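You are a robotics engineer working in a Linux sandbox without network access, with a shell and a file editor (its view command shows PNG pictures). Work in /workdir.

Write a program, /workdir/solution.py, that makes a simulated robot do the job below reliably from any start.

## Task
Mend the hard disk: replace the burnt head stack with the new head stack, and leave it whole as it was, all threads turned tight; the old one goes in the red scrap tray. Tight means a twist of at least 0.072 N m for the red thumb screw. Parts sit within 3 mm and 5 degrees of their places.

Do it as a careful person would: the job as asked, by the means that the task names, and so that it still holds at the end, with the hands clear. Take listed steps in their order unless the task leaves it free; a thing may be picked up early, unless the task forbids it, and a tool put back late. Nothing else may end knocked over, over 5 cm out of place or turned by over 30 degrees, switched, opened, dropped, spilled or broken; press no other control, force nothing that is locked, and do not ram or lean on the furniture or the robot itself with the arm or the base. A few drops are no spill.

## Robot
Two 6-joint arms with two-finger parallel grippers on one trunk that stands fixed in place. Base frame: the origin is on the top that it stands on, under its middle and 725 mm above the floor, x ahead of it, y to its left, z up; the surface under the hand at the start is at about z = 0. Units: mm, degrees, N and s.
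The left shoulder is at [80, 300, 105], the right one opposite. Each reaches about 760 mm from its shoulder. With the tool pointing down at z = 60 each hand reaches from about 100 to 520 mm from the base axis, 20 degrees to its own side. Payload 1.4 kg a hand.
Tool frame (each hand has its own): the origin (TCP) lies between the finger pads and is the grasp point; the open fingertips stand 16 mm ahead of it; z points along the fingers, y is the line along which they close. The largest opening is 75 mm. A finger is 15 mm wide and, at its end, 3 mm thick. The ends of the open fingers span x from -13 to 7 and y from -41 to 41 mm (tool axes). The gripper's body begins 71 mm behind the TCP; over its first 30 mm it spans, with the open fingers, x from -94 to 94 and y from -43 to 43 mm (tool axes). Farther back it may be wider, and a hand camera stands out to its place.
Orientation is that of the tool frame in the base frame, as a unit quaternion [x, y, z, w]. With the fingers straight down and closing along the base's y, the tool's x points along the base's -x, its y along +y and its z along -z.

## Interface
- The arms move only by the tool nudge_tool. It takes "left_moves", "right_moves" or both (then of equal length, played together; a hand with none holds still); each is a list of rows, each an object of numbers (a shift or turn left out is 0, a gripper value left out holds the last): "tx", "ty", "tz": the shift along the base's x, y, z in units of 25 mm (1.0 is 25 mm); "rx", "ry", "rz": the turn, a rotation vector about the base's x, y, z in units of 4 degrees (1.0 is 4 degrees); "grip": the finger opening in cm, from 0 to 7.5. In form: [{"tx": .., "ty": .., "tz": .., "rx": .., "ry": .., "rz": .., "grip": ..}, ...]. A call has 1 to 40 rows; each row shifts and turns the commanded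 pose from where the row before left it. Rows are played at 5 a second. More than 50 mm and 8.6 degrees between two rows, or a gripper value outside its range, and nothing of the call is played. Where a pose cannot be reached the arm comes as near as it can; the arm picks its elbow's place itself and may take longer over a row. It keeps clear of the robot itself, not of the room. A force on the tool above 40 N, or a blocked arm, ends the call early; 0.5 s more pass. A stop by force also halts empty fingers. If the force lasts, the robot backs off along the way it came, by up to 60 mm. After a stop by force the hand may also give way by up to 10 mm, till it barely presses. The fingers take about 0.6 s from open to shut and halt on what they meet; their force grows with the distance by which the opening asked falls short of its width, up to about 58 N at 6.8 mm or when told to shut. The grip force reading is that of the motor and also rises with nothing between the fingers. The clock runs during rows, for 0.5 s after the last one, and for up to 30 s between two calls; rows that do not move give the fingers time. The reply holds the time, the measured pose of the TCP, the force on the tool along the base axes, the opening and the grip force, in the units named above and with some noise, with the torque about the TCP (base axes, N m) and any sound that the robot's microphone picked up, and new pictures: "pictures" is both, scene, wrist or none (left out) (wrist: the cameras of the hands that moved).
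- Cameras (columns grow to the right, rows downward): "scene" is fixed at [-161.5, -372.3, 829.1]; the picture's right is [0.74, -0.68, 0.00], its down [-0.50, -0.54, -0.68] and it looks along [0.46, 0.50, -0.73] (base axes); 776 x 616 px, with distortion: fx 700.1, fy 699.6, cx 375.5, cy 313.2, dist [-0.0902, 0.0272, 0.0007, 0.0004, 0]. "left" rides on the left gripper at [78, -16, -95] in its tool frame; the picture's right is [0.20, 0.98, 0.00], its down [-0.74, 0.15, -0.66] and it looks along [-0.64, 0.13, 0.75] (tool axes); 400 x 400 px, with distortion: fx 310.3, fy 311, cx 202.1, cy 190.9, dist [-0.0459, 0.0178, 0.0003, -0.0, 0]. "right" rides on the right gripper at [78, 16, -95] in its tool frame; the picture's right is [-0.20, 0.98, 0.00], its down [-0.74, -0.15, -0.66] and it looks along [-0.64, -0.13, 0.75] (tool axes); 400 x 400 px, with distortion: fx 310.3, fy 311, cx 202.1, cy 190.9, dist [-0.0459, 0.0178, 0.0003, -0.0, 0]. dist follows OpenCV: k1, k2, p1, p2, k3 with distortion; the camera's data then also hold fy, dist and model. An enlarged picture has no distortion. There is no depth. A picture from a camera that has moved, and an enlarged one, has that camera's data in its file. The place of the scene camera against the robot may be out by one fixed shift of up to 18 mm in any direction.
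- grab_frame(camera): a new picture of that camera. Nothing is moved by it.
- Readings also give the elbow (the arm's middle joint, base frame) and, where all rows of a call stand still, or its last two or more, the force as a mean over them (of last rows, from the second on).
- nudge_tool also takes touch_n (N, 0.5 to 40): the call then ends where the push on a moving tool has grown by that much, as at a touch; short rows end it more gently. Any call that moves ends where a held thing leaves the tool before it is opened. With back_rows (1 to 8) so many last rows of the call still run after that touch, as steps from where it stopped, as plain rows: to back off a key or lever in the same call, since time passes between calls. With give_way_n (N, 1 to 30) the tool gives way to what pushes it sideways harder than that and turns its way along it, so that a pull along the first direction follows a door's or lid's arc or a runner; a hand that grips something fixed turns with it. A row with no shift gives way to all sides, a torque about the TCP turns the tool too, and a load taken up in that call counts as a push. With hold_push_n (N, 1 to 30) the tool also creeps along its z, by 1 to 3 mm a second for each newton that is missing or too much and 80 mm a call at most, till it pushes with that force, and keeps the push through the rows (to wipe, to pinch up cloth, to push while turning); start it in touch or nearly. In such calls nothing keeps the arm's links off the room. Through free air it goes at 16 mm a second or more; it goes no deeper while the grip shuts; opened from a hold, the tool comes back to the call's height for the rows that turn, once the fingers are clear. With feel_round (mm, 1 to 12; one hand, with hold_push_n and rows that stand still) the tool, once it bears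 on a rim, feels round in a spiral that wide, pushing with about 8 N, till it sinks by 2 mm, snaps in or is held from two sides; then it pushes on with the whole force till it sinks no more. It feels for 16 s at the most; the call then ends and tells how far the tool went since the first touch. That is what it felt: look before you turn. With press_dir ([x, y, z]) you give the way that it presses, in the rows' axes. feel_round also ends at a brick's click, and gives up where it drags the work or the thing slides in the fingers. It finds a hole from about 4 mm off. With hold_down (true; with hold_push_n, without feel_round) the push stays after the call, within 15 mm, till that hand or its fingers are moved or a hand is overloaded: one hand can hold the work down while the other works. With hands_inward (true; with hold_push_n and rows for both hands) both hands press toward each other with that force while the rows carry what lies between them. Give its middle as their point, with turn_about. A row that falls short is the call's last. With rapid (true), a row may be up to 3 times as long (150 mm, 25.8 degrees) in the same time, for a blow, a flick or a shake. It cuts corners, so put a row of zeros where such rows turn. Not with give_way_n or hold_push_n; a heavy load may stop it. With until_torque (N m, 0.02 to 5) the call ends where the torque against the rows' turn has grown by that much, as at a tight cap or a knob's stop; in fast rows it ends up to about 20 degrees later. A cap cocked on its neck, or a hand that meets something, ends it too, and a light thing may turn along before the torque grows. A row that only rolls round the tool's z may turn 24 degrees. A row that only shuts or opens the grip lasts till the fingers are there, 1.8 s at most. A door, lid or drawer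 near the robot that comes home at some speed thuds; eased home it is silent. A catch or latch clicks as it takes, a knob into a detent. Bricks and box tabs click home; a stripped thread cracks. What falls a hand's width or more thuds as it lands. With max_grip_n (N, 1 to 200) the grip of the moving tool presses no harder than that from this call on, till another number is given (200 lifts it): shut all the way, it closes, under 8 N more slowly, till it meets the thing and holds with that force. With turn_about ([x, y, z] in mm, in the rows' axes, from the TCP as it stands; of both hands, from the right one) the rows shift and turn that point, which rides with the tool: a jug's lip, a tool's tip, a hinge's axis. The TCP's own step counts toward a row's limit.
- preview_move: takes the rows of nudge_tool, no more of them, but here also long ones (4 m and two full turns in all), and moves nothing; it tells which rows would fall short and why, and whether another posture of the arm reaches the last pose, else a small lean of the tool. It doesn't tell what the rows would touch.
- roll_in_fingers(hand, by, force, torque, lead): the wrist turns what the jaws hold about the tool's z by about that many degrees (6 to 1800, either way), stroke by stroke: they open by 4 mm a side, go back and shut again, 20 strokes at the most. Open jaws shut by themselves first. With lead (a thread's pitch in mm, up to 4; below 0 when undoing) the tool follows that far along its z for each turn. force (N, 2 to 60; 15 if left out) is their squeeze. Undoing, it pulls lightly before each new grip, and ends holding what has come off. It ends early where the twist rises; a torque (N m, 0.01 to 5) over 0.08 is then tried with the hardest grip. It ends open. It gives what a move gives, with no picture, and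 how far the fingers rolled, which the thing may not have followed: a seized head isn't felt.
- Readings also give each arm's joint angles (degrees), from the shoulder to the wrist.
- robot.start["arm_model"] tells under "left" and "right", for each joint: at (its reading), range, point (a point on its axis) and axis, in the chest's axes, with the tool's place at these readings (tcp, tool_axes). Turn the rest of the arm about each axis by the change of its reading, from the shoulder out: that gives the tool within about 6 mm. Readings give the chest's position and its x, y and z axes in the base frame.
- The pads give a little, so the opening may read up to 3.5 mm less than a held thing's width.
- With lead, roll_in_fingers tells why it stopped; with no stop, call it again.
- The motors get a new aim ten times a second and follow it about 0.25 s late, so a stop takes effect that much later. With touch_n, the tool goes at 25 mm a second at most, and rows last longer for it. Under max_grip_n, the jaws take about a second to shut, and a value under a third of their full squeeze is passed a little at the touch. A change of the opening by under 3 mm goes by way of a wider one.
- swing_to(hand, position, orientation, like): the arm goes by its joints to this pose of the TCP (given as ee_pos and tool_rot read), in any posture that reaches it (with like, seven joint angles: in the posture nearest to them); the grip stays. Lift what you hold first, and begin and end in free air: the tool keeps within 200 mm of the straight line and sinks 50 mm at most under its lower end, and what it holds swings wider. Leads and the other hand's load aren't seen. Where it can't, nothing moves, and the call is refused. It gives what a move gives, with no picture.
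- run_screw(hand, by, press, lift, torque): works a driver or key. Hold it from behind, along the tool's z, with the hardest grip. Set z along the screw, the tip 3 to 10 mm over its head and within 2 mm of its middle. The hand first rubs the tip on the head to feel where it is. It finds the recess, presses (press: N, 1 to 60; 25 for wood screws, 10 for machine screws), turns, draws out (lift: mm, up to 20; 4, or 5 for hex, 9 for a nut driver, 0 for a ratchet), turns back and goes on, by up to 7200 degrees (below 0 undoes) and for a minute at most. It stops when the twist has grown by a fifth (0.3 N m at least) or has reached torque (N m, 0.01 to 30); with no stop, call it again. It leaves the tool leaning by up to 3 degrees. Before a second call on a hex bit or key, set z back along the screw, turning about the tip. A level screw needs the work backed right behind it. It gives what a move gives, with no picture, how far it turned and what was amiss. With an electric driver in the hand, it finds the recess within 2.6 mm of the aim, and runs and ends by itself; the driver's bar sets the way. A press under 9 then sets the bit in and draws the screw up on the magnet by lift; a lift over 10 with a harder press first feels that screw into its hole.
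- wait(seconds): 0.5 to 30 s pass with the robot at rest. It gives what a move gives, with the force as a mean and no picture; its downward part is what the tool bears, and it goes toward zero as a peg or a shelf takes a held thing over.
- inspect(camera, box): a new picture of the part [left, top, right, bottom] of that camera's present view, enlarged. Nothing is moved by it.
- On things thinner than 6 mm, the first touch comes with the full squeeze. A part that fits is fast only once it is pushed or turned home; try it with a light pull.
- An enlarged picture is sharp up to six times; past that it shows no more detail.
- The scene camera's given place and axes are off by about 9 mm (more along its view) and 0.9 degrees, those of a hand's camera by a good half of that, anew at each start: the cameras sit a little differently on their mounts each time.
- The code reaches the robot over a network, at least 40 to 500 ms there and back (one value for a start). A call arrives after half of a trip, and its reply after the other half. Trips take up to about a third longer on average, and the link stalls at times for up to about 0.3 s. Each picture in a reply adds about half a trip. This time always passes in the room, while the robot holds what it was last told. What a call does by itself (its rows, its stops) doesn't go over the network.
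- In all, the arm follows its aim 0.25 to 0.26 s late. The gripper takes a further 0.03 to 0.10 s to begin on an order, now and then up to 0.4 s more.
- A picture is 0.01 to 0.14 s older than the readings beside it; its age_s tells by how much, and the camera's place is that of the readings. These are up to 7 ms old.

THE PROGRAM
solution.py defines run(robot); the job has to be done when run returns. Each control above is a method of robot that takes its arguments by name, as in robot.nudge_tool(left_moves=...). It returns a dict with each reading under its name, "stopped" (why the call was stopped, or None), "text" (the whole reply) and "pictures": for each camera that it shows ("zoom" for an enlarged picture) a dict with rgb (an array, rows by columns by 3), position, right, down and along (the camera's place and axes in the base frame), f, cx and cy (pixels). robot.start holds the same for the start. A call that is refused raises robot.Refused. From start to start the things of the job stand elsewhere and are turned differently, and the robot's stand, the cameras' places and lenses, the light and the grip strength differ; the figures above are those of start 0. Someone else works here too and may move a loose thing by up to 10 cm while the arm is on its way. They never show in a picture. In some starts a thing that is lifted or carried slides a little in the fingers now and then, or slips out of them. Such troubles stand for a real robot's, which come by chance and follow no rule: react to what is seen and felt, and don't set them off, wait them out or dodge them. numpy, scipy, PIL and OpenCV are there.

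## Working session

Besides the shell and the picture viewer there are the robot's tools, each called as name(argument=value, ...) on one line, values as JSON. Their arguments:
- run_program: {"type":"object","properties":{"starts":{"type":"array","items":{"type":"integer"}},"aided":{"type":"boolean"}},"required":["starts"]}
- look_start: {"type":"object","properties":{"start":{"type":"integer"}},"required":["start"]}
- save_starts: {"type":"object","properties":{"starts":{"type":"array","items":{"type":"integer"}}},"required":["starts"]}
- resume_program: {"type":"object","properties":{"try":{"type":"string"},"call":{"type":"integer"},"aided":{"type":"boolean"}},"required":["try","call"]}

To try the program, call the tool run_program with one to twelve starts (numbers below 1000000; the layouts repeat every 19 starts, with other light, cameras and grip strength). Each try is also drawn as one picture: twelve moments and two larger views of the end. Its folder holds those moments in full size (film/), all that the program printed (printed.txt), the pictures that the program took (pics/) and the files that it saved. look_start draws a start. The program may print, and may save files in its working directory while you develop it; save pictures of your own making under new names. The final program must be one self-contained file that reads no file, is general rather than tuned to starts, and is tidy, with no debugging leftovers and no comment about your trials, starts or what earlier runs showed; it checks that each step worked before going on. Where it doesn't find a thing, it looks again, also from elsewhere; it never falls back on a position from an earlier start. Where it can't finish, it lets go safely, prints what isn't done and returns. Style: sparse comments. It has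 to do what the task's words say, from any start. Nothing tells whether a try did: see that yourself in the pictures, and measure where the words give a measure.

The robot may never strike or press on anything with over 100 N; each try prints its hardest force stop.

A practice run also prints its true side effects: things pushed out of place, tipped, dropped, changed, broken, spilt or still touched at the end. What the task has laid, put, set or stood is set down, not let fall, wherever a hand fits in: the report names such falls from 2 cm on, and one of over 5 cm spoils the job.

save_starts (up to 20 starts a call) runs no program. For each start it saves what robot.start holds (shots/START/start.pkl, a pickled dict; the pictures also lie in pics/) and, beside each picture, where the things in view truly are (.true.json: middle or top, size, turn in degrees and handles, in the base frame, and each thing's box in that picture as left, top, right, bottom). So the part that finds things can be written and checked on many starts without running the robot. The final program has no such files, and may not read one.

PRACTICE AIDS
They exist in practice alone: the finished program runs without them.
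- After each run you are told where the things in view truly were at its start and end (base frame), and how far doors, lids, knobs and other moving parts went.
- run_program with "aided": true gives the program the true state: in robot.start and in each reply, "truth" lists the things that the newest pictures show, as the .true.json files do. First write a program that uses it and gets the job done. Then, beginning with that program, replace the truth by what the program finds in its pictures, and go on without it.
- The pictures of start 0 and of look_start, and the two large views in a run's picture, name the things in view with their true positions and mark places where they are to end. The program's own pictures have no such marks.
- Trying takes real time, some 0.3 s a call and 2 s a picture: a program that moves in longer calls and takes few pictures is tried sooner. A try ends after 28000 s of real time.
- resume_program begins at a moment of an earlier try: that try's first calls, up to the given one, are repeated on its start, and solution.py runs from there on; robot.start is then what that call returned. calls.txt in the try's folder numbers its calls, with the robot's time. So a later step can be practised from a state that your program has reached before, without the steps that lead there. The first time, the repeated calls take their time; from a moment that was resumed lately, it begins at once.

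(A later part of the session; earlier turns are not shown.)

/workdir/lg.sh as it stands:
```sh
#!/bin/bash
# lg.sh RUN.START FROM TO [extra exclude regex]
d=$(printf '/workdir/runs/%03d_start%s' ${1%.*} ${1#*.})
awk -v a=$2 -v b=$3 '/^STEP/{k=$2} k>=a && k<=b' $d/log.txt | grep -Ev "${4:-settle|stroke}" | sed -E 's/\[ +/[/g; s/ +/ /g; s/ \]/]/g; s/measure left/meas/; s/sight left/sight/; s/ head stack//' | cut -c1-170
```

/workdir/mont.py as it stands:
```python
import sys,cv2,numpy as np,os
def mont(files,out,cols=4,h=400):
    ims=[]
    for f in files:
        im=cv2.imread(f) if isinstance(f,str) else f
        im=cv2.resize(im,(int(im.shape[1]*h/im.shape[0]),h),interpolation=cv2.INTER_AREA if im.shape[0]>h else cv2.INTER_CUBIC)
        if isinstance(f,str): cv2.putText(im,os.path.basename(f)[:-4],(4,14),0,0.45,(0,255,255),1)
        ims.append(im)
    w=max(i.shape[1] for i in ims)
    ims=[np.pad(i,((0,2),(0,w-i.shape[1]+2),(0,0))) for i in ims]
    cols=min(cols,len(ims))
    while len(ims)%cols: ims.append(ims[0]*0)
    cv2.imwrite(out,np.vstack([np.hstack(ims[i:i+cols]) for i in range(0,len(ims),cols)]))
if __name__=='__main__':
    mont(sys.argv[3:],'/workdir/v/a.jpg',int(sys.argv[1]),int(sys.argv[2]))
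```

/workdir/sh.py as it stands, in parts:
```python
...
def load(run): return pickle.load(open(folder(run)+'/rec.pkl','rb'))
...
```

```bash
cd /workdir && ./lg.sh 24.7 0 4 'stroke' | head -150; ls runs/024_start7 runs/024_start7/film | head -60
```

```text
STEP 0 find the disk calls 0 clock 0.0 #-1
mount left [3.24 -1.49 8.17 0.13 -0.06 0.26] 0.97 #1
mount right [3.48 -1.53 1.77 0.1 -0.02 -0.24] 0.95 #3
 spot disk [(0.78, [245.0, 13.0]), (0.35, [206.0, 17.0]), (0.33, [401.0, 186.0]), (0.32, [401.0, 187.0]), (0.29, [351.0, 183.0])] #9
 measure scene disk 0.85 390 [-3.37 -5.53 11.43 0.24 -0.16 0.07] #10
 spot screw holder [(0.8, [281.0, 163.0]), (0.58, [278.0, 163.0]), (0.52, [279.0, 196.0]), (0.5, [278.0, 196.0]), (0.47, [284.0, 132.0])] #10
 measure scene screw holder 0.87 153 [-1.32 -0. -0.41 0.02 0.21 -1.64] #11
 spot tray [(1.0, [376.0, 168.0]), (0.68, [376.0, 182.0]), (0.57, [505.0, -154.0]), (0.54, [226.0, 154.0]), (0.53, [376.0, 139.0])] #11
 measure scene tray 0.98 151 [4.06 -4.06 -6.4 0.04 -0.14 0.12] #12
 spot stand [(1.0, [191.0, 175.0]), (0.86, [191.0, 412.0]), (0.79, [272.0, 412.0]), (0.79, [272.0, 412.0]), (0.78, [241.0, 412.0])] #12
 measure scene stand 1.0 132 [-0.56 1.16 -0.04 -0.05 -0.21 0.13] #13
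 spot new [(0.67, [188.0, -44.0]), (0.65, [167.0, -23.0]), (0.63, [189.0, -46.0]), (0.63, [260.0, 132.0]), (0.58, [33.0, 342.0])] #13
 measure scene new 0.36 74 [0.56 0.52 -0.18 0.73 0.19 0.99] #14
 measure scene new 0.46 98 [0.28 -0.31 0.79 1.24 -0.57 -4.89] #15
 measure scene new 0.38 80 [-0.44 1.15 0.5 0.33 -0.51 5.28] #16
 measure scene new 0.89 188 [3.75 -3.17 0.75 -17.68 -14.26 -2.44] #17
 meas disk 0.85 323 [24.99 8.47 -3.5 3.15 1.4 -1.12] #18
 sight 0.84 250 [-4.42 -1.32 -3.43 3.07 1.81 -1.6] #19
 sight 0.77 215 [0.45 1.07 -0.76 0.49 0.06 0.21] #20
 sight 0.92 272 [2.91 -0.26 0.37 -0.14 0.12 0.37] #21
STEP 1 lay the new ready calls 30 clock None #21
 meas new 0.91 194 [-3.47 1.47 6.69 0.02 -0.52 -0.32] #22
 meas screw holder 0.98 172 [0.9 -2.42 -1.32 -0.32 -0.15 -0.05] #23
ways 44 [0.25, 0.31, 0.32, 0.34, 0.36] #24
shift left [0. 0. 12. 18.82 -0. 179.01] to [150. 120.] 69.07 #24
 meas new 0.96 179 [1.23 -1.81 -0.99 0.19 -0.4 0.26] #25
 meas new 0.94 168 [-0.18 0.23 -0.54 -0.01 -0.29 -0.04] #26
 settle [0. 9.64 0. -2.04 0.99 0.03] 0.04 #26
 settle [0. 9.87 0. 0.61 0.63 0.06] 0.08 #26
 settle [0. 9.94 0. -0.13 -0.1 0.05] 0.07 #26
 meas new 0.89 164 [-1.82 4.19 -4.09 19.96 11.7 23.58] #27
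 settle [0. 7.36 0. -19.31 11.85 18.39] 23.94 #27
 settle [0. 2.26 0. 4.23 2.34 -2.05] -2.67 #27
 settle [0. 1. 0. 3.23 1.51 0.31] 0.41 #27
 settle [0. 0.68 0. 3.08 0.63 0.37] 0.48 #27
 settle [0. 0.95 0. 2.75 0.97 0.41] 0.54 #27
 settle [0. 0.74 0. 2.69 0.98 0.43] 0.57 #27
 settle [0. 0.76 0. 2.69 0.85 0.43] 0.56 #27
 close new 15.2 34.4 [-2.76 -2.68 14.24] #27
 hold new 0.94 132 [-0.12 -7.09 -1.42 -12.48 -0.17 -3.76] 14.0 #28
 hold new 0.95 134 [-0.11 -0.11 -0.1 -0.13 0.04 -0.27] 14.0 #29
 down [-0.93 2.15 -0.45] #29
 down [-0.89 1.86 -0.89] #29
 meas new 0.95 194 [-0.06 1.03 0.7 -0.53 0.71 -0.01] #30
 meas new 0.95 197 [1.06 1.12 0.19 -0.53 0.55 -0.25] #31
 meas stand 1.0 82 [-3.05 0.25 0.29 0.13 0.11 -0.06] #32
STEP 2 find the screw holder calls 67 clock None #32
 meas screw holder 1.0 171 [-0.25 4.33 0.28 -0.25 -0.05 2.29] #33
STEP 3 take out screw 1 calls 69 clock None #33
 sight 0.99 247 [1.65 -0.81 -0.03 0.16 -0.15 0.24] #34
 sight 0.93 166 [-0.44 -1.59 -0.26 -0.27 -0.03 0.01] #35
 meas screw 1 0.86 136 [0.07 -0.01 0.14 -0.13 0.09 0.] #36
 rise screw 1 [0.07 -0.01 0.14] #36
 settle [0. -0.19 0. -4.02 -2.24 -0.04] -0.06 #36
 settle [0. -0.09 0. -1.79 -0.92 -0.01] -0.01 #36
 settle [0. 0.03 0. 0.64 -0.55 0.03] 0.04 #36
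 sight 0.92 177 [1.28 0.96 0.05 0.02 -0.08 -0.14] #37
 meas screw 1 0.89 141 [0.02 0.41 0.28 -0.05 0.03 -0.] #38
 rise screw 1 [0.02 0.41 3.33] #38
 settle [0. 0.03 0. -0.25 1.48 -0.16] -0.21 #38
 settle [0. -0.05 0. -0.1 -0.24 -0.14] -0.19 #38
 close screw 1 13.8 28.0 [0.05 -0.23 15.57] #38
 meas cover 0.91 158 [-0.35 -0.55 -0.69 0.07 -0.01 -0.44] #39
 host lifted -0.66 1.36 #39
 hold screw 1 0.88 112 [-0.51 -0.21 -0.14 -0.11 0.36 -0.02] 13.8 #40
 hold screw 1 0.87 111 [-0.1 0.02 -0.04 0.08 0.11 0.03] 13.8 #41
 meas screw holder 1.0 153 [-1.36 -0.64 0.54 0.35 0.19 -0.01] #42
 hold screw 1 0.94 119 [0.03 0.04 0.04 0.11 0.02 0.04] 13.8 #43
 meas screw holder 1.0 130 [-0.24 0.05 0.09 -0.03 -0.06 0.11] #44
 settle [0. 1.43 0. -1.89 -1.62 -0.26] -0.33 #44
 settle [0. 1.41 0. 0.54 0.22 -0.31] -0.39 #44
 settle [0. 1.43 0. 0.11 0.03 -0.35] -0.45 #44
 peck [0. 0. 0.] [1.34 -0.09 4.39 0.78 -0.1 0.5] -3.61 #44
 home [1.74 -0.46 0.35 0.35 -0. 0.33] #44
 meas screw 1 0.88 140 [-0.56 -0.48 -0.21 -0.1 -0.1 0.] #45
STEP 4 take out screw 2 calls 112 clock None #45
 sight 0.92 35 [0.76 0.74 0. -0.01 -0.08 -0.06] #46
 sight 0.88 131 [-1.02 -0.37 0.34 -0.04 0.22 -0.18] #47
 meas screw 2 0.87 139 [0.19 -0.09 -0.07 0.04 0.09 -0.] #48
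 rise screw 2 [0.19 -0.09 -0.07] #48
 settle [0. -0.76 0. -2.79 -1.5 0.02] 0.03 #48
 settle [0. -1.16 0. 1.73 -0.67 -0.05] -0.06 #48
 settle [0. 1.34 0. 0.17 -0.81 -0.04] -0.05 #48
 settle [0. -1.02 0. -1.04 -0.29 -0.01] -0.02 #48
 settle [0. 0.14 0. -1.78 -0.51 -0.07] -0.09 #48
 settle [0. -0.73 0. -0.13 -0.42 -0.05] -0.07 #48
 sight 0.9 153 [1.12 1.54 0.24 -0.04 0.07 0.08] #49
 meas screw 2 0.87 139 [0.38 0.13 -0.09 -0.13 0.11 0.] #50
 rise screw 2 [0.38 0.13 2.96] #50
 settle [0. -0.47 0. -0.66 0.94 -0.06] -0.08 #50
 settle [0. -0.62 0. -0.58 0.2 -0.09] -0.12 #50
 close screw 2 13.8 28.3 [-0.23 -0.17 15.36] #50
 meas cover 0.75 57 [-1.39 -1.64 3.35 -1.22 1.47 -0.84] #51
 host lifted 2.59 5.71 #51
 hold screw 2 0.92 117 [-0.04 0.07 -0.28 0.06 0.53 0.08] 13.8 #52
 hold screw 2 0.89 113 [0. -0.05 0.02 -0.08 0.04 -0.03] 13.8 #53
 meas screw holder 0.88 147 [-0.56 1.18 -0.13 0.05 0.13 0.8] #54
 hold screw 2 0.94 119 [0.05 0.11 0.08 0.18 0.05 0.07] 13.8 #55
 meas screw holder 0.87 135 [-0. -0.06 0.13 0.07 -0.07 -0.06] #56
 settle [0. 1.28 0. -1.1 -1.68 -0.27] -0.33 #56
 settle [0. 1.23 0. -1.27 0.44 -0.28] -0.34 #56
 settle [0. 1.05 0. -0.01 -0.83 -0.31] -0.39 #56
 settle [0. 0.96 0. -0.07 -0.75 -0.33] -0.41 #56
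 settle [0. 0.94 0. -0.14 -0.66 -0.34] -0.42 #56
 settle [0. 1.08 0. -0.2 0.44 -0.4] -0.5 #56
 settle [0. 1.1 0. -0.2 -0.11 -0.43] -0.53 #56
 peck [0. 0. 0.] [2.07 0.34 2.24 1.32 -0.65 0.6] -5.76 #56
 home [0.99 -1. 0.24 0.56 -0.13 0.47] #56
 meas screw 2 0.87 138 [-0.67 0.04 0.3 -0.27 0.06 -0.] #57
runs/024_start7:
calls.txt
ck0.pkl
ck1.pkl
ck10.pkl
ck11.pkl
ck12.pkl
ck13.pkl
ck14.pkl
ck15.pkl
ck16.pkl
ck2.pkl
ck3.pkl
ck4.pkl
ck5.pkl
ck6.pkl
ck7.pkl
ck8.pkl
ck9.pkl
film
film.png
log.txt
pics
printed.txt
rec.pkl
solution.py
start.pkl

runs/024_start7/film:
00_0s.png
01_52s.png
02_94s.png
03_158s.png
04_274s.png
05_442s.png
06_617s.png
07_848s.png
08_1046s.png
09_1292s.png
10_1518s.png
11_1860s.png
```

View /workdir/start0/pics/000_scene.png

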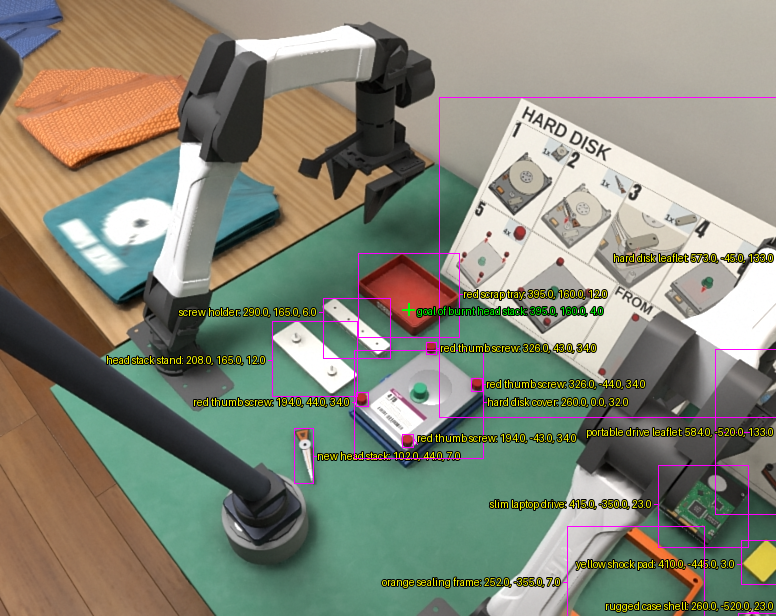

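```bash
cd /workdir && ./lg.sh 24.7 5 13 'stroke|settle' | cut -c1-150
```

```text
STEP 5 take out screw 3 calls 162 clock None #57
 sight 0.96 268 [0.27 -0.36 0.21 -0.06 0.17 0.04] #58
 sight 0.97 173 [-1.51 -1.22 -0.11 -0.33 -0.01 -0.08] #59
 meas screw 3 0.85 135 [-0.01 0.03 0.23 -0.11 0.17 0.] #60
 rise screw 3 [-0.01 0.03 0.23] #60
 sight 0.89 123 [1.64 0.65 0.55 -0.34 -0.17 0.32] #61
 meas screw 3 0.86 136 [0.06 -0.03 0.43 -0.11 -0.02 0.] #62
 rise screw 3 [0.06 -0.03 3.48] #62
 close screw 3 13.6 28.5 [0.25 -0.47 14.41] #62
 meas cover 0.9 235 [0.29 -0.07 -0.38 0.14 0.03 -0.03] #63
 host lifted -0.46 4.72 #63
 hold screw 3 0.87 109 [-0.66 -0.36 -0.25 0.1 0.16 0.06] 13.6 #64
 hold screw 3 0.87 110 [-0.19 0. -0.14 0.07 0.17 0.03] 13.6 #65
 meas screw holder 0.78 130 [-0.07 0.09 0.53 -0.01 -0.06 0.17] #66
 hold screw 3 0.87 110 [-0.02 0.04 -0.01 0.13 0.03 0.04] 13.6 #67
 meas screw holder 0.77 119 [0.18 -0.05 0.01 0.12 0.05 -0.1] #68
 peck [0. 0. 0.] [1.64 0.05 1.59 0.73 -1.31 0.53] -6.41 #68
 home [-0. 0.26 0.35 0.51 -0.2 0.36] #68
 meas screw 3 0.87 137 [-0.59 0.13 0.63 -0.22 0.24 -0.] #69
STEP 6 take out screw 4 calls 211 clock None #69
 sight 0.89 91 [0.05 -0.33 -0.1 0.04 -0.1 -0.02] #70
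 sight 0.94 223 [-1.23 -1. -0.27 0. 0.17 -0.04] #71
 meas screw 4 0.87 139 [0.35 0.12 0.09 -0.17 0.07 0.] #72
 rise screw 4 [0.35 0.12 0.09] #72
 sight 0.96 250 [-0.05 0.83 -0.08 0.08 0.06 0.19] #73
 meas screw 4 0.89 141 [0.21 0.06 -0.33 -0.07 0.04 0.] #74
 rise screw 4 [0.21 0.06 2.72] #74
 close screw 4 13.6 28.8 [0.14 0.39 16.99] #74
 meas cover 0.9 37 [-0.47 2.72 -0.02 0.03 0.03 -0.03] #75
 host lifted -0.04 2.14 #75
 hold screw 4 0.93 116 [0.11 0.47 0.14 0.05 0.11 0.03] 13.6 #76
 hold screw 4 0.9 113 [0.07 0.08 0.12 0. 0.07 0.01] 13.6 #77
 meas screw holder 0.72 87 [-0.51 -0.2 0.97 -0.34 -0.38 -0.52] #78
 hold screw 4 0.9 113 [0.13 0.09 0.13 0.06 -0.05 0.01] 13.6 #79
 meas screw holder 0.68 73 [-0.49 -0.19 0.23 -0.04 -0.03 -0.07] #80
 peck [0. 0. 0.] [0.78 0.2 5.14 0.73 -0.51 0.39] -2.86 #80
 home [-0.61 -0.4 -0.66 0.31 0.12 0.3] #80
 meas screw 4 0.89 141 [-0.45 0.07 -0.09 -0.17 -0.03 -0.] #81
STEP 7 take off the cover calls 255 clock None #81
 sight 0.95 290 [0.68 1.19 -0.23 0.03 0. 0.35] #83
 sight 0.95 267 [-0.16 0.48 -0.22 0.09 0.01 0.1] #84
 sight 0.94 262 [-1.23 -1.03 0.04 -0.06 0.03 -0.2] #85
 close cover 17.0 39.8 [0.48 0.69 28.15] #85
 hold cover 0.98 259 [0.47 -0.11 0. 0.03 -0.22 -0.12] 17.0 #86
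 hold cover 0.97 257 [0.06 -0.01 -0. 0.02 -0.12 -0.01] 17.0 #87
 down [-1.92 -3.05 -0.75] #87
 meas cover 0.89 263 [-0.08 -0.51 -0.71 0.28 0.11 0.07] #88
 sight 0.95 303 [-0.56 0.39 -0.15 0.13 0.02 -0.09] #89
STEP 8 take off the magnet calls 284 clock None #89
 sight right 0.88 407 [-4.42 -8.84 -1.46 0.56 -1.88 0.72] #91
 sight right 0.9 381 [-1.26 1.27 1.46 0.08 -0.06 -0.15] #92
 sight right 0.92 292 [0.53 1.37 -1.31 -0.05 -0.03 0.16] #93
 sight right 0.86 407 [-2.2 -2.27 0.6 -0.16 0.7 0.18] #94
 sight 0.88 128 [0.27 0.92 -0.41 0.08 0.11 0.32] #95
 sight 0.87 149 [-1.35 -0.38 -0.08 0.07 0.13 -0.17] #96
 sight 0.84 216 [0.23 -0.24 0.02 -0.15 0.16 -0.15] #97
 close magnet 40.7 45.1 [1.49 0.28 9.33] #97
 sight right 0.63 252 [-0.11 0.05 1.21 0.09 0.05 -0.07] #98
 sight right 0.62 244 [-0.36 0.05 0.07 -0.06 -0.01 -0.] #99
 pull 5 [0.39 -0.04 0.28] #99
 pull 6 [0.09 -0.21 0.48] #99
 pull 7 [0.33 -0.1 0.67] #99
 pull 8 [0.33 -0.19 0.77] #99
 pull 9 [-0.11 -0.46 0.85] #99
 *** heard: pop #99
 pull 10 [3.91 -6.24 11.5] #99
 hold magnet 0.92 96 [-0.2 0.4 0.37 0.04 0.01 -0.05] 40.7 #100
 hold magnet 0.91 95 [-0.04 -0.01 -0.02 -0.02 0.08 -0.04] 40.7 #101
 down [0.24 -1.38 0.2] #101
 down [0.32 -1.23 -0.16] #101
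 meas magnet 0.99 133 [0.02 -0.21 0.42 0.03 -0.16 0.21] #102
STEP 9 put the burnt in the tray calls 336 clock None #102
 meas tray 0.99 107 [-4.4 0.6 2.59 0.05 0.32 -0.32] #103
 sight 0.95 273 [0.78 0.81 -0.5 -0.09 0.21 0.17] #104
 sight 0.95 293 [-0.52 -0.9 0.18 -0.17 -0.11 -0.21] #105
 sight 0.96 301 [-0.23 0.14 -0.31 -0.01 0.06 -0.07] #106
 close burnt 13.8 34.5 [-2.82 0.03 12.98] #106
 meas disk 0.28 56 [-3.58 -1.65 -14.31 1.54 0.24 -0.65] #107
 host lifted 0.72 0.22 #107
 hold burnt 0.95 91 [-0.12 0.15 0.27 0.13 0.04 0.35] 13.8 #108
 hold burnt 0.95 90 [0.02 -0.02 0.1 0.08 0.27 0.01] 13.8 #109
 meas tray 1.0 82 [0.46 0.36 0.79 -0.15 -0.06 0.06] #110
 hold burnt 0.97 92 [-0. 0.01 0.06 0.04 0.15 -0.02] 13.8 #111
 down [2.32 -1.11 4.84] #111
 meas burnt 0.97 144 [-0.09 -0.5 -0.14 0.11 -0.5 0.22] #112
STEP 10 fit the new calls 364 clock None #112
 meas new 0.96 201 [1.25 0.74 1.44 0.17 -0.1 0.35] #113
 meas stand 1.0 82 [1.25 0.1 0.16 -0.13 -0.04 0.32] #114
 meas new 0.96 200 [0.85 -0.9 0.14 0.01 -0.12 -0.06] #115
 meas new 0.99 181 [-0.71 1.09 -0.34 0.07 -0.14 -0.19] #116
 meas new 0.99 200 [0.33 -0.52 0.19 0.01 -0.09 0.05] #117
 close new 13.8 34.5 [-1.51 -0.13 11.91] #117
 hold new 0.92 117 [-0.27 0.04 0.23 0.03 0.14 -0.02] 13.8 #118
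 hold new 0.96 122 [0. -0.01 0. -0.06 0.07 -0.02] 13.8 #119
 sight 0.97 315 [-0.41 -0.28 -0.43 -0.06 0.1 -0.17] #120
 hold new 0.98 124 [0.01 -0. -0. -0.03 0. -0.01] 13.8 #121
 sight 0.96 305 [-0.07 -0.05 -0.11 -0.12 0.11 0.1] #122
 peck [0. 0. 0.] [0.85 0.62 6.47 0.46 -0.74 -0.01] -4.53 #122
 home [0.33 0.21 1.02 0.03 -0.18 -0.01] #122
 sight 0.94 346 [-0.02 0.12 -0.25 -0.11 0.11 0.08] #123
 meas new 0.96 199 [0.34 0.16 0.13 -0.18 -0.03 -1.32] #124
seated new [0.67 0.37 1.16 -0.15 -0.21 -1.33] #124
STEP 11 fit the magnet calls 398 clock None #124
 meas magnet 0.93 106 [0.66 -1.15 0.57 0.23 -0.25 0.14] #125
 meas magnet 0.98 130 [-1.4 1.91 -0.26 -0.19 0.14 -0.36] #126
 meas magnet 0.96 132 [1.09 -0.98 -0.28 -0.04 -0.03 0.27] #127
 meas magnet 0.97 135 [0.49 -0.62 0.04 0.03 -0.01 0.01] #128
 close magnet 40.7 45.5 [1.27 -0.37 10.33] #128
 hold magnet 0.91 96 [0.08 -0.3 -0.07 -0.06 0.14 0.02] 40.7 #129
 hold magnet 0.94 99 [-0. 0.02 -0.01 0.02 -0.1 -0.04] 40.7 #130
 sight 0.84 168 [-1.53 -0.9 0.18 -0.09 0.3 -0.26] #131
 hold magnet 0.91 96 [-0. -0.02 0.01 -0.01 -0.02 -0.] 40.7 #132
 sight 0.89 203 [0.35 0.36 -0.18 -0.05 0.12 -0.06] #133
 peck [0. 0. 0.] [0.22 0.63 1.21 0.37 -0.56 -0.09] -3.79 #133
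 home [-0.36 0.44 1.05 -0.07 0.37 -0.06] #133
 push 4 [-0.32 0.57 0.65 -0.11 0.22 -0.09] #133
 *** heard: snap #133
 push 8 [0.34 0.88 -0.74 -0.03 -0.01 -0.15] #133
 push 12 [0.6 1. -1. -0.05 -0.21 -0.16] #133
 sight 0.92 157 [-0.17 -0.41 -0.17 -0.13 -0.02 0.01] #134
 meas magnet 0.96 128 [0.71 -0.59 0.24 0. -0.22 0.18] #135
seated magnet [0.19 0.01 0.2 -0.02 0.09 0.08] #135
STEP 12 fit the cover calls 433 clock None #135
 meas cover 0.94 261 [0.91 0.25 0.1 0.24 -0.09 -0.05] #136
 meas cover 0.93 284 [-0.66 -0.24 -0.01 -0.16 0.03 0.03] #137
 meas cover 0.9 253 [0.47 0.79 -0.15 0.08 0.1 0.13] #138
 meas cover 0.88 240 [0.41 -0.23 -0.15 0.05 -0.11 0.01] #139
 close cover 17.0 40.8 [-0.21 0.34 27.27] #139
 hold cover 0.98 256 [-0.3 -0.22 0.37 -0.03 -0.09 -0.02] 17.0 #140
 hold cover 0.96 251 [0.01 0.05 0.02 0.03 -0.03 0.01] 17.0 #141
 sight 0.14 5 [-0.44 -0.39 -0.24 -0. 0.03 -0.01] #142
 hold cover 0.98 257 [0.01 0.02 0.02 -0. -0.02 0.] 17.0 #143
 sight 0.14 7 [-0.16 -0.16 -0.04 0.01 -0.01 -0.03] #144
 hold cover 0.98 255 [0.02 -0.03 -0.01 0. -0.02 -0.01] 17.0 #145
 hold cover 0.98 256 [0.01 -0.01 -0.01 -0. -0.01 -0.] 17.0 #146
 peck [0. 0. 0.] [0.14 0.54 12.76 0.56 0.05 -0.] -2.24 #146
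 hold cover 0.98 256 [0.01 -0.02 -0.02 -0.01 -0.06 -0.01] 17.0 #147
 peck [0. 0. 0.] [0.49 0.48 12.11 0.46 -0.09 0.01] -2.89 #147
 home [-0.18 -0.45 -0.16 -0.1 -0.03 -0.03] #147
 sight 0.95 285 [-0.11 -0.48 -0.25 -0.06 -0.04 0.06] #148
 meas cover 0.95 278 [0.16 0.43 0.11 0.07 0.01 0.07] #149
seated cover [-0.02 -0.02 -0.05 -0.03 -0.03 0.04] #149
STEP 13 fit and tighten screw 1 calls 482 clock None #149
 meas screw 1 0.82 131 [1.56 0.87 1.8 -0.09 -0.05 -0.] #150
 meas screw 1 0.89 141 [-0.37 -0.59 -0.02 0.01 0.02 0.] #151
 meas screw 1 0.93 148 [0.11 0.37 0.15 0.09 -0.04 -0.] #152
 close screw 1 13.8 28.4 [-0.57 -0.98 16.07] #152
 hold screw 1 0.91 116 [0.17 -1.2 0.15 -0.42 -0.1 0.1] 13.8 #153
 hold screw 1 0.86 108 [-0.03 0.04 -0.03 0. 0.13 0.] 13.8 #154
 sight 0.98 250 [0.35 -0.12 0.38 0.1 0.02 -0.01] #155
 hold screw 1 0.88 111 [0.02 -0.01 -0. -0.02 -0.02 0.01] 13.8 #156
 sight 0.99 228 [0.07 0.32 -0.11 0.15 0.03 0.05] #157
 peck [0. 0. 0.] [-0.97 0.55 1.63 -0.1 0.42 0.13] -3.07 #157
 home [-0.71 0.15 0.07 0.13 0.23 -0.07] #157
 sight 0.9 165 [-0.82 0.35 -0.09 0.09 0.23 0.07] #158
 meas screw 1 0.91 144 [-0.06 0.18 0.11 -0. 0.13 -0.] #159
 rise screw 1 [-0.06 0.18 3.16] #159
 sight 0.92 164 [-2.61 0.07 -0.18 0.18 0.46 -0.33] #160
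 meas screw 1 0.89 141 [0.14 0.24 0.34 0.14 0.07 -0.] #161
 rise screw 1 [0.14 0.24 0.34] #161
 [0.51 0.93 -1.15 -0.59 -0.82 -0.44] [0.08, -0.02, 0.06] [-0.9, 5.0, -1.3] #161
 [0.59 0.96 -1.2 -0.6 -0.81 -0.49] [0.14, -0.03, 0.05] [-0.1, 3.8, -0.6] #161
 [0.43 -1.18 0.52 0.73 -0.8 -0.47] [-0.05, -0.11, 0.12] [3.6, -4.6, 0.1] #161
 [0.42 -0.9 0.34 0.7 -1.02 -0.56] [-0.03, -0.07, 0.07] [3.0, -2.7, -0.2] #161
twist 0 [-0.44 -0.49 -0.47 -0.56] #161
 [0.51 1. -1.2 -0.42 -1.1 -0.96] [-0.03, -0.09, 0.12] [-3.4, 6.1, -0.4] #161
 [0.68 0.93 -1.13 -0.6 -0.88 -0.64] [0.1, -0.01, 0.09] [-0.5, 3.9, 0.1] #161
 [0.57 -1.29 0.5 0.79 -1.16 -0.95] [-0.05, -0.08, 0.12] [3.9, -5.8, 0.3] #161
 [0.64 -1.39 0.64 0.85 -1.04 -0.91] [-0.05, -0.1, 0.13] [4.1, -5.2, -1.1] #161
twist 14 [-0.96 -0.64 -0.95 -0.91] #161
 [0.7 1.09 -1.02 -0.42 -1.04 -0.96] [-0.05, -0.09, 0.17] [-1.2, 4.8, 0.2] #161
 [0.72 1.13 -1.07 -0.33 -1.07 -1.73] [0.02, -0.03, 0.24] [-1.8, 3.4, 0.5] #161
 [0.76 -0.98 0.42 1.01 -0.87 -1.01] [-0.11, 0.02, 0.15] [4.9, -2.3, -0.3] #161
 [0.65 -1.09 0.57 0.99 -0.94 -1.52] [-0.01, -0.01, 0.22] [4.3, -4.9, 0.4] #161
twist 25 [-0.96 -1.73 -1.01 -1.52] #161
 [0.45 1.04 -1.16 -1. -0.85 -0.47] [0.09, 0.0, 0.04] [-0.6, 4.5, -1.0] #161
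 [0.4 1.01 -1.15 -0.89 -0.92 -0.56] [0.07, -0.04, 0.08] [-2.0, 5.5, -0.1] #161
 [0.56 -0.92 0.42 0.67 -0.71 -0.34] [-0.05, -0.03, 0.05] [1.0, -2.8, -0.8] #161
 [0.53 -0.77 0.41 0.83 -0.83 -0.44] [-0.02, -0.08, 0.04] [3.0, -4.1, 1.1] #161
twist 0 [-0.47 -0.56 -0.34 -0.44] #161
 [0.69 1.12 -1.18 -0.41 -0.85 -1.16] [0.12, 0.06, 0.16] [-0.1, 3.7, 0.4] #161
 [0.78 1.12 -1.15 -0.41 -0.81 -1.23] [0.12, -0.03, 0.28] [-0.7, 2.8, -0.6] #161
 [0.73 -0.89 0.34 0.97 -0.9 -0.92] [0.04, 0.0, 0.14] [3.2, -3.8, 1.1] #161
 [0.74 -0.95 0.47 0.98 -0.73 -1.41] [-0.08, 0.01, 0.23] [4.0, -4.9, -0.2] #161
twist 25 [-1.16 -1.23 -0.92 -1.41] #161
 sight 0.93 268 [-1.42 -0.83 0.13 0.17 0.08 -0.37] #162
 meas screw 1 0.87 138 [0.26 0.29 -0.35 -0.15 0.01 0.] #163
 rise screw 1 [0.26 0.29 -0.02] #163
```

```bash
cd /workdir && ./lg.sh 24.8 1 1 'stroke' | head -30; python3 sh.py 3 420 24.8 21:27
```

```text
STEP 1 lay the new ready calls 29 clock None #20
 meas new 0.96 205 [-6.28 -1.5 -3.77 0.45 -0.87 -0.3] #21
 meas screw holder 0.98 165 [0.11 1.79 0.31 0.02 -0.1 -0.36] #22
 meas stand 1.0 69 [-0.39 -1.7 0.4 0.02 -0.01 -0.36] #23
ways 33 [0.31, 0.33, 0.35, 0.44, 0.51] #24
shift left [-2.5 0. 12.3 0. 0. 180.] to [195. 210.] 69.06 #24
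 meas new 0.92 169 [-0.84 -0.41 1.76 -0.37 0.85 0.28] #25
 meas new 0.94 164 [0.77 -0.77 -0.42 -0.37 0.16 -0.04] #26
 settle [0. 14.02 0. -0.16 -0.07 -0.06] -0.08 #26
 meas new 0.92 179 [1.02 0.93 0.72 0.39 0.07 0.28] #27
 settle [0. 6.12 0. 1.31 -0.87 0.22] 0.29 #27
 settle [0. -1.94 0. -0.78 -1.49 0.19] 0.25 #27
 settle [0. 0.2 0. -0.92 -0.54 0.19] 0.25 #27
 close new 13.4 32.1 [-2.19 -0.89 12.76] #27
 hold new 0.66 71 [9.61 -2.74 -5.33 -8.23 -40.6 5.96] 12.0 #28
FAIL lay the new ready a pose is out of reach #28
 meas new 0.48 34 [6.24 9.24 -7.48 13.41 -7.8 4.25] #29
 spot new [(0.52, [369.0, 307.0]), (0.51, [300.0, 304.0]), (0.5, [285.0, 310.0]), (0.49, [314.0, 304.0]), (0.49, [316.0, 310.0])] #30
 meas new 0.19 22 [-8.04 6.92 -7.73 5.7 10.85 -14.3] #31
 meas new 0.52 39 [-4.36 -2.16 2.54 -7.48 -1.86 -2.32] #32
 meas new 0.55 33 [-22.65 -3.71 10.83 1.72 -1.49 12.11] #33
 meas new 0.44 33 [22.58 1.72 13.83 -2.53 6.38 16.32] #34
 meas new 0.19 11 [14.92 -5.28 11.47 -9.88 16.64 3.69] #35
 spot new [(0.65, [236.0, 74.0]), (0.64, [257.0, 50.0]), (0.6, [386.0, 258.0]), (0.59, [223.0, 49.0]), (0.59, [273.0, 50.0])] #41
 measure scene new 0.42 89 [1.26 1.39 -3.33 16.47 -12.08 1.86] #42
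 measure scene new 0.45 96 [1.92 2.39 -5.03 -23.05 -8.65 -0.55] #43
 measure scene new 0.63 66 [1.48 6.56 9.99 3.89 -37.49 -6.13] #44
 measure scene new 0.53 89 [-22.1 29.27 17.47 24.09 -24.25 6.11] #45
 measure scene new 0.52 91 [-2.07 4.25 -3.75 21.49 -20.3 4.95] #46
 spot new [(0.48, [217.0, 363.0]), (0.47, [228.0, 367.0]), (0.46, [187.0, 345.0]), (0.39, [217.0, 348.0]), (0.39, [172.0, 352.0])] #47
```

View /workdir/v/a.jpg

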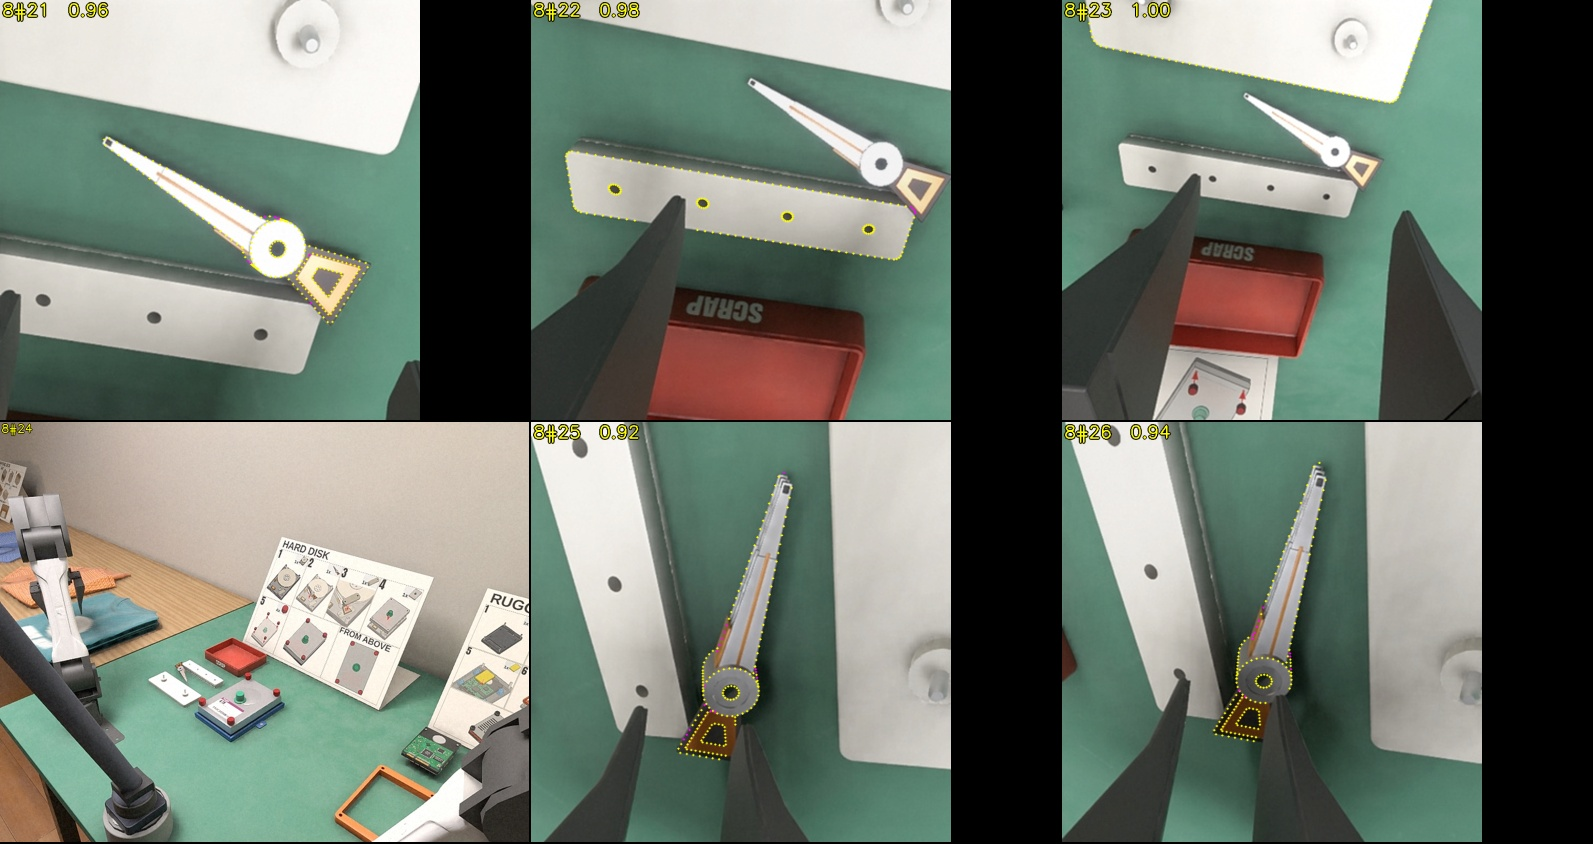

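```bash
cd /workdir && python3 sh.py 2 640 24.8 27p 28p; python3 - <<'E'
import pickle,numpy as np
np.set_printoptions(precision=2,suppress=True,linewidth=200)
D=pickle.load(open('/workdir/runs/024_start8/rec.pkl','rb'))
a,b=D['shots'][26]['call'],D['shots'][28]['call']
for k,kw,o in D['rec'][a-1:b]:
    print(k,len(kw.get('left_moves',[])),o.get('left_ee_pos'),o.get('left_opening'),o.get('left_wrist_force'),[ (t['centre'],t.get('size'),t.get('turned')) for t in (o.get('truth') or []) if t['name'].startswith('new head') and 'centre' in t] if k=='inspect' else '')
E
```

```text
inspect 0 None None None [([312.0, 300.0, 9.0], [78.0, 39.0, 13.0], None)]
nudge_tool 12 [309.9, 313.3, 29.3] 22.9 [-3.0, 0.3, 5.5] 
inspect 0 None None None [([312.0, 300.0, 10.0], [78.0, 39.0, 13.0], None)]
nudge_tool 4 [305.1, 312.6, 21.1] 22.9 [2.2, 1.5, -0.8] 
nudge_tool 4 [306.0, 311.9, 23.6] 22.9 [-0.1, 0.4, -1.4] 
nudge_tool 1 [305.9, 311.7, 23.8] 13.4 [-0.3, 1.7, 3.2] 
nudge_tool 10 [305.8, 311.3, 43.4] 12.0 [0.7, 0.5, -0.2] 
inspect 0 None None None [([308.0, 299.0, 27.0], [78.0, 39.0, 13.0], None)]
```

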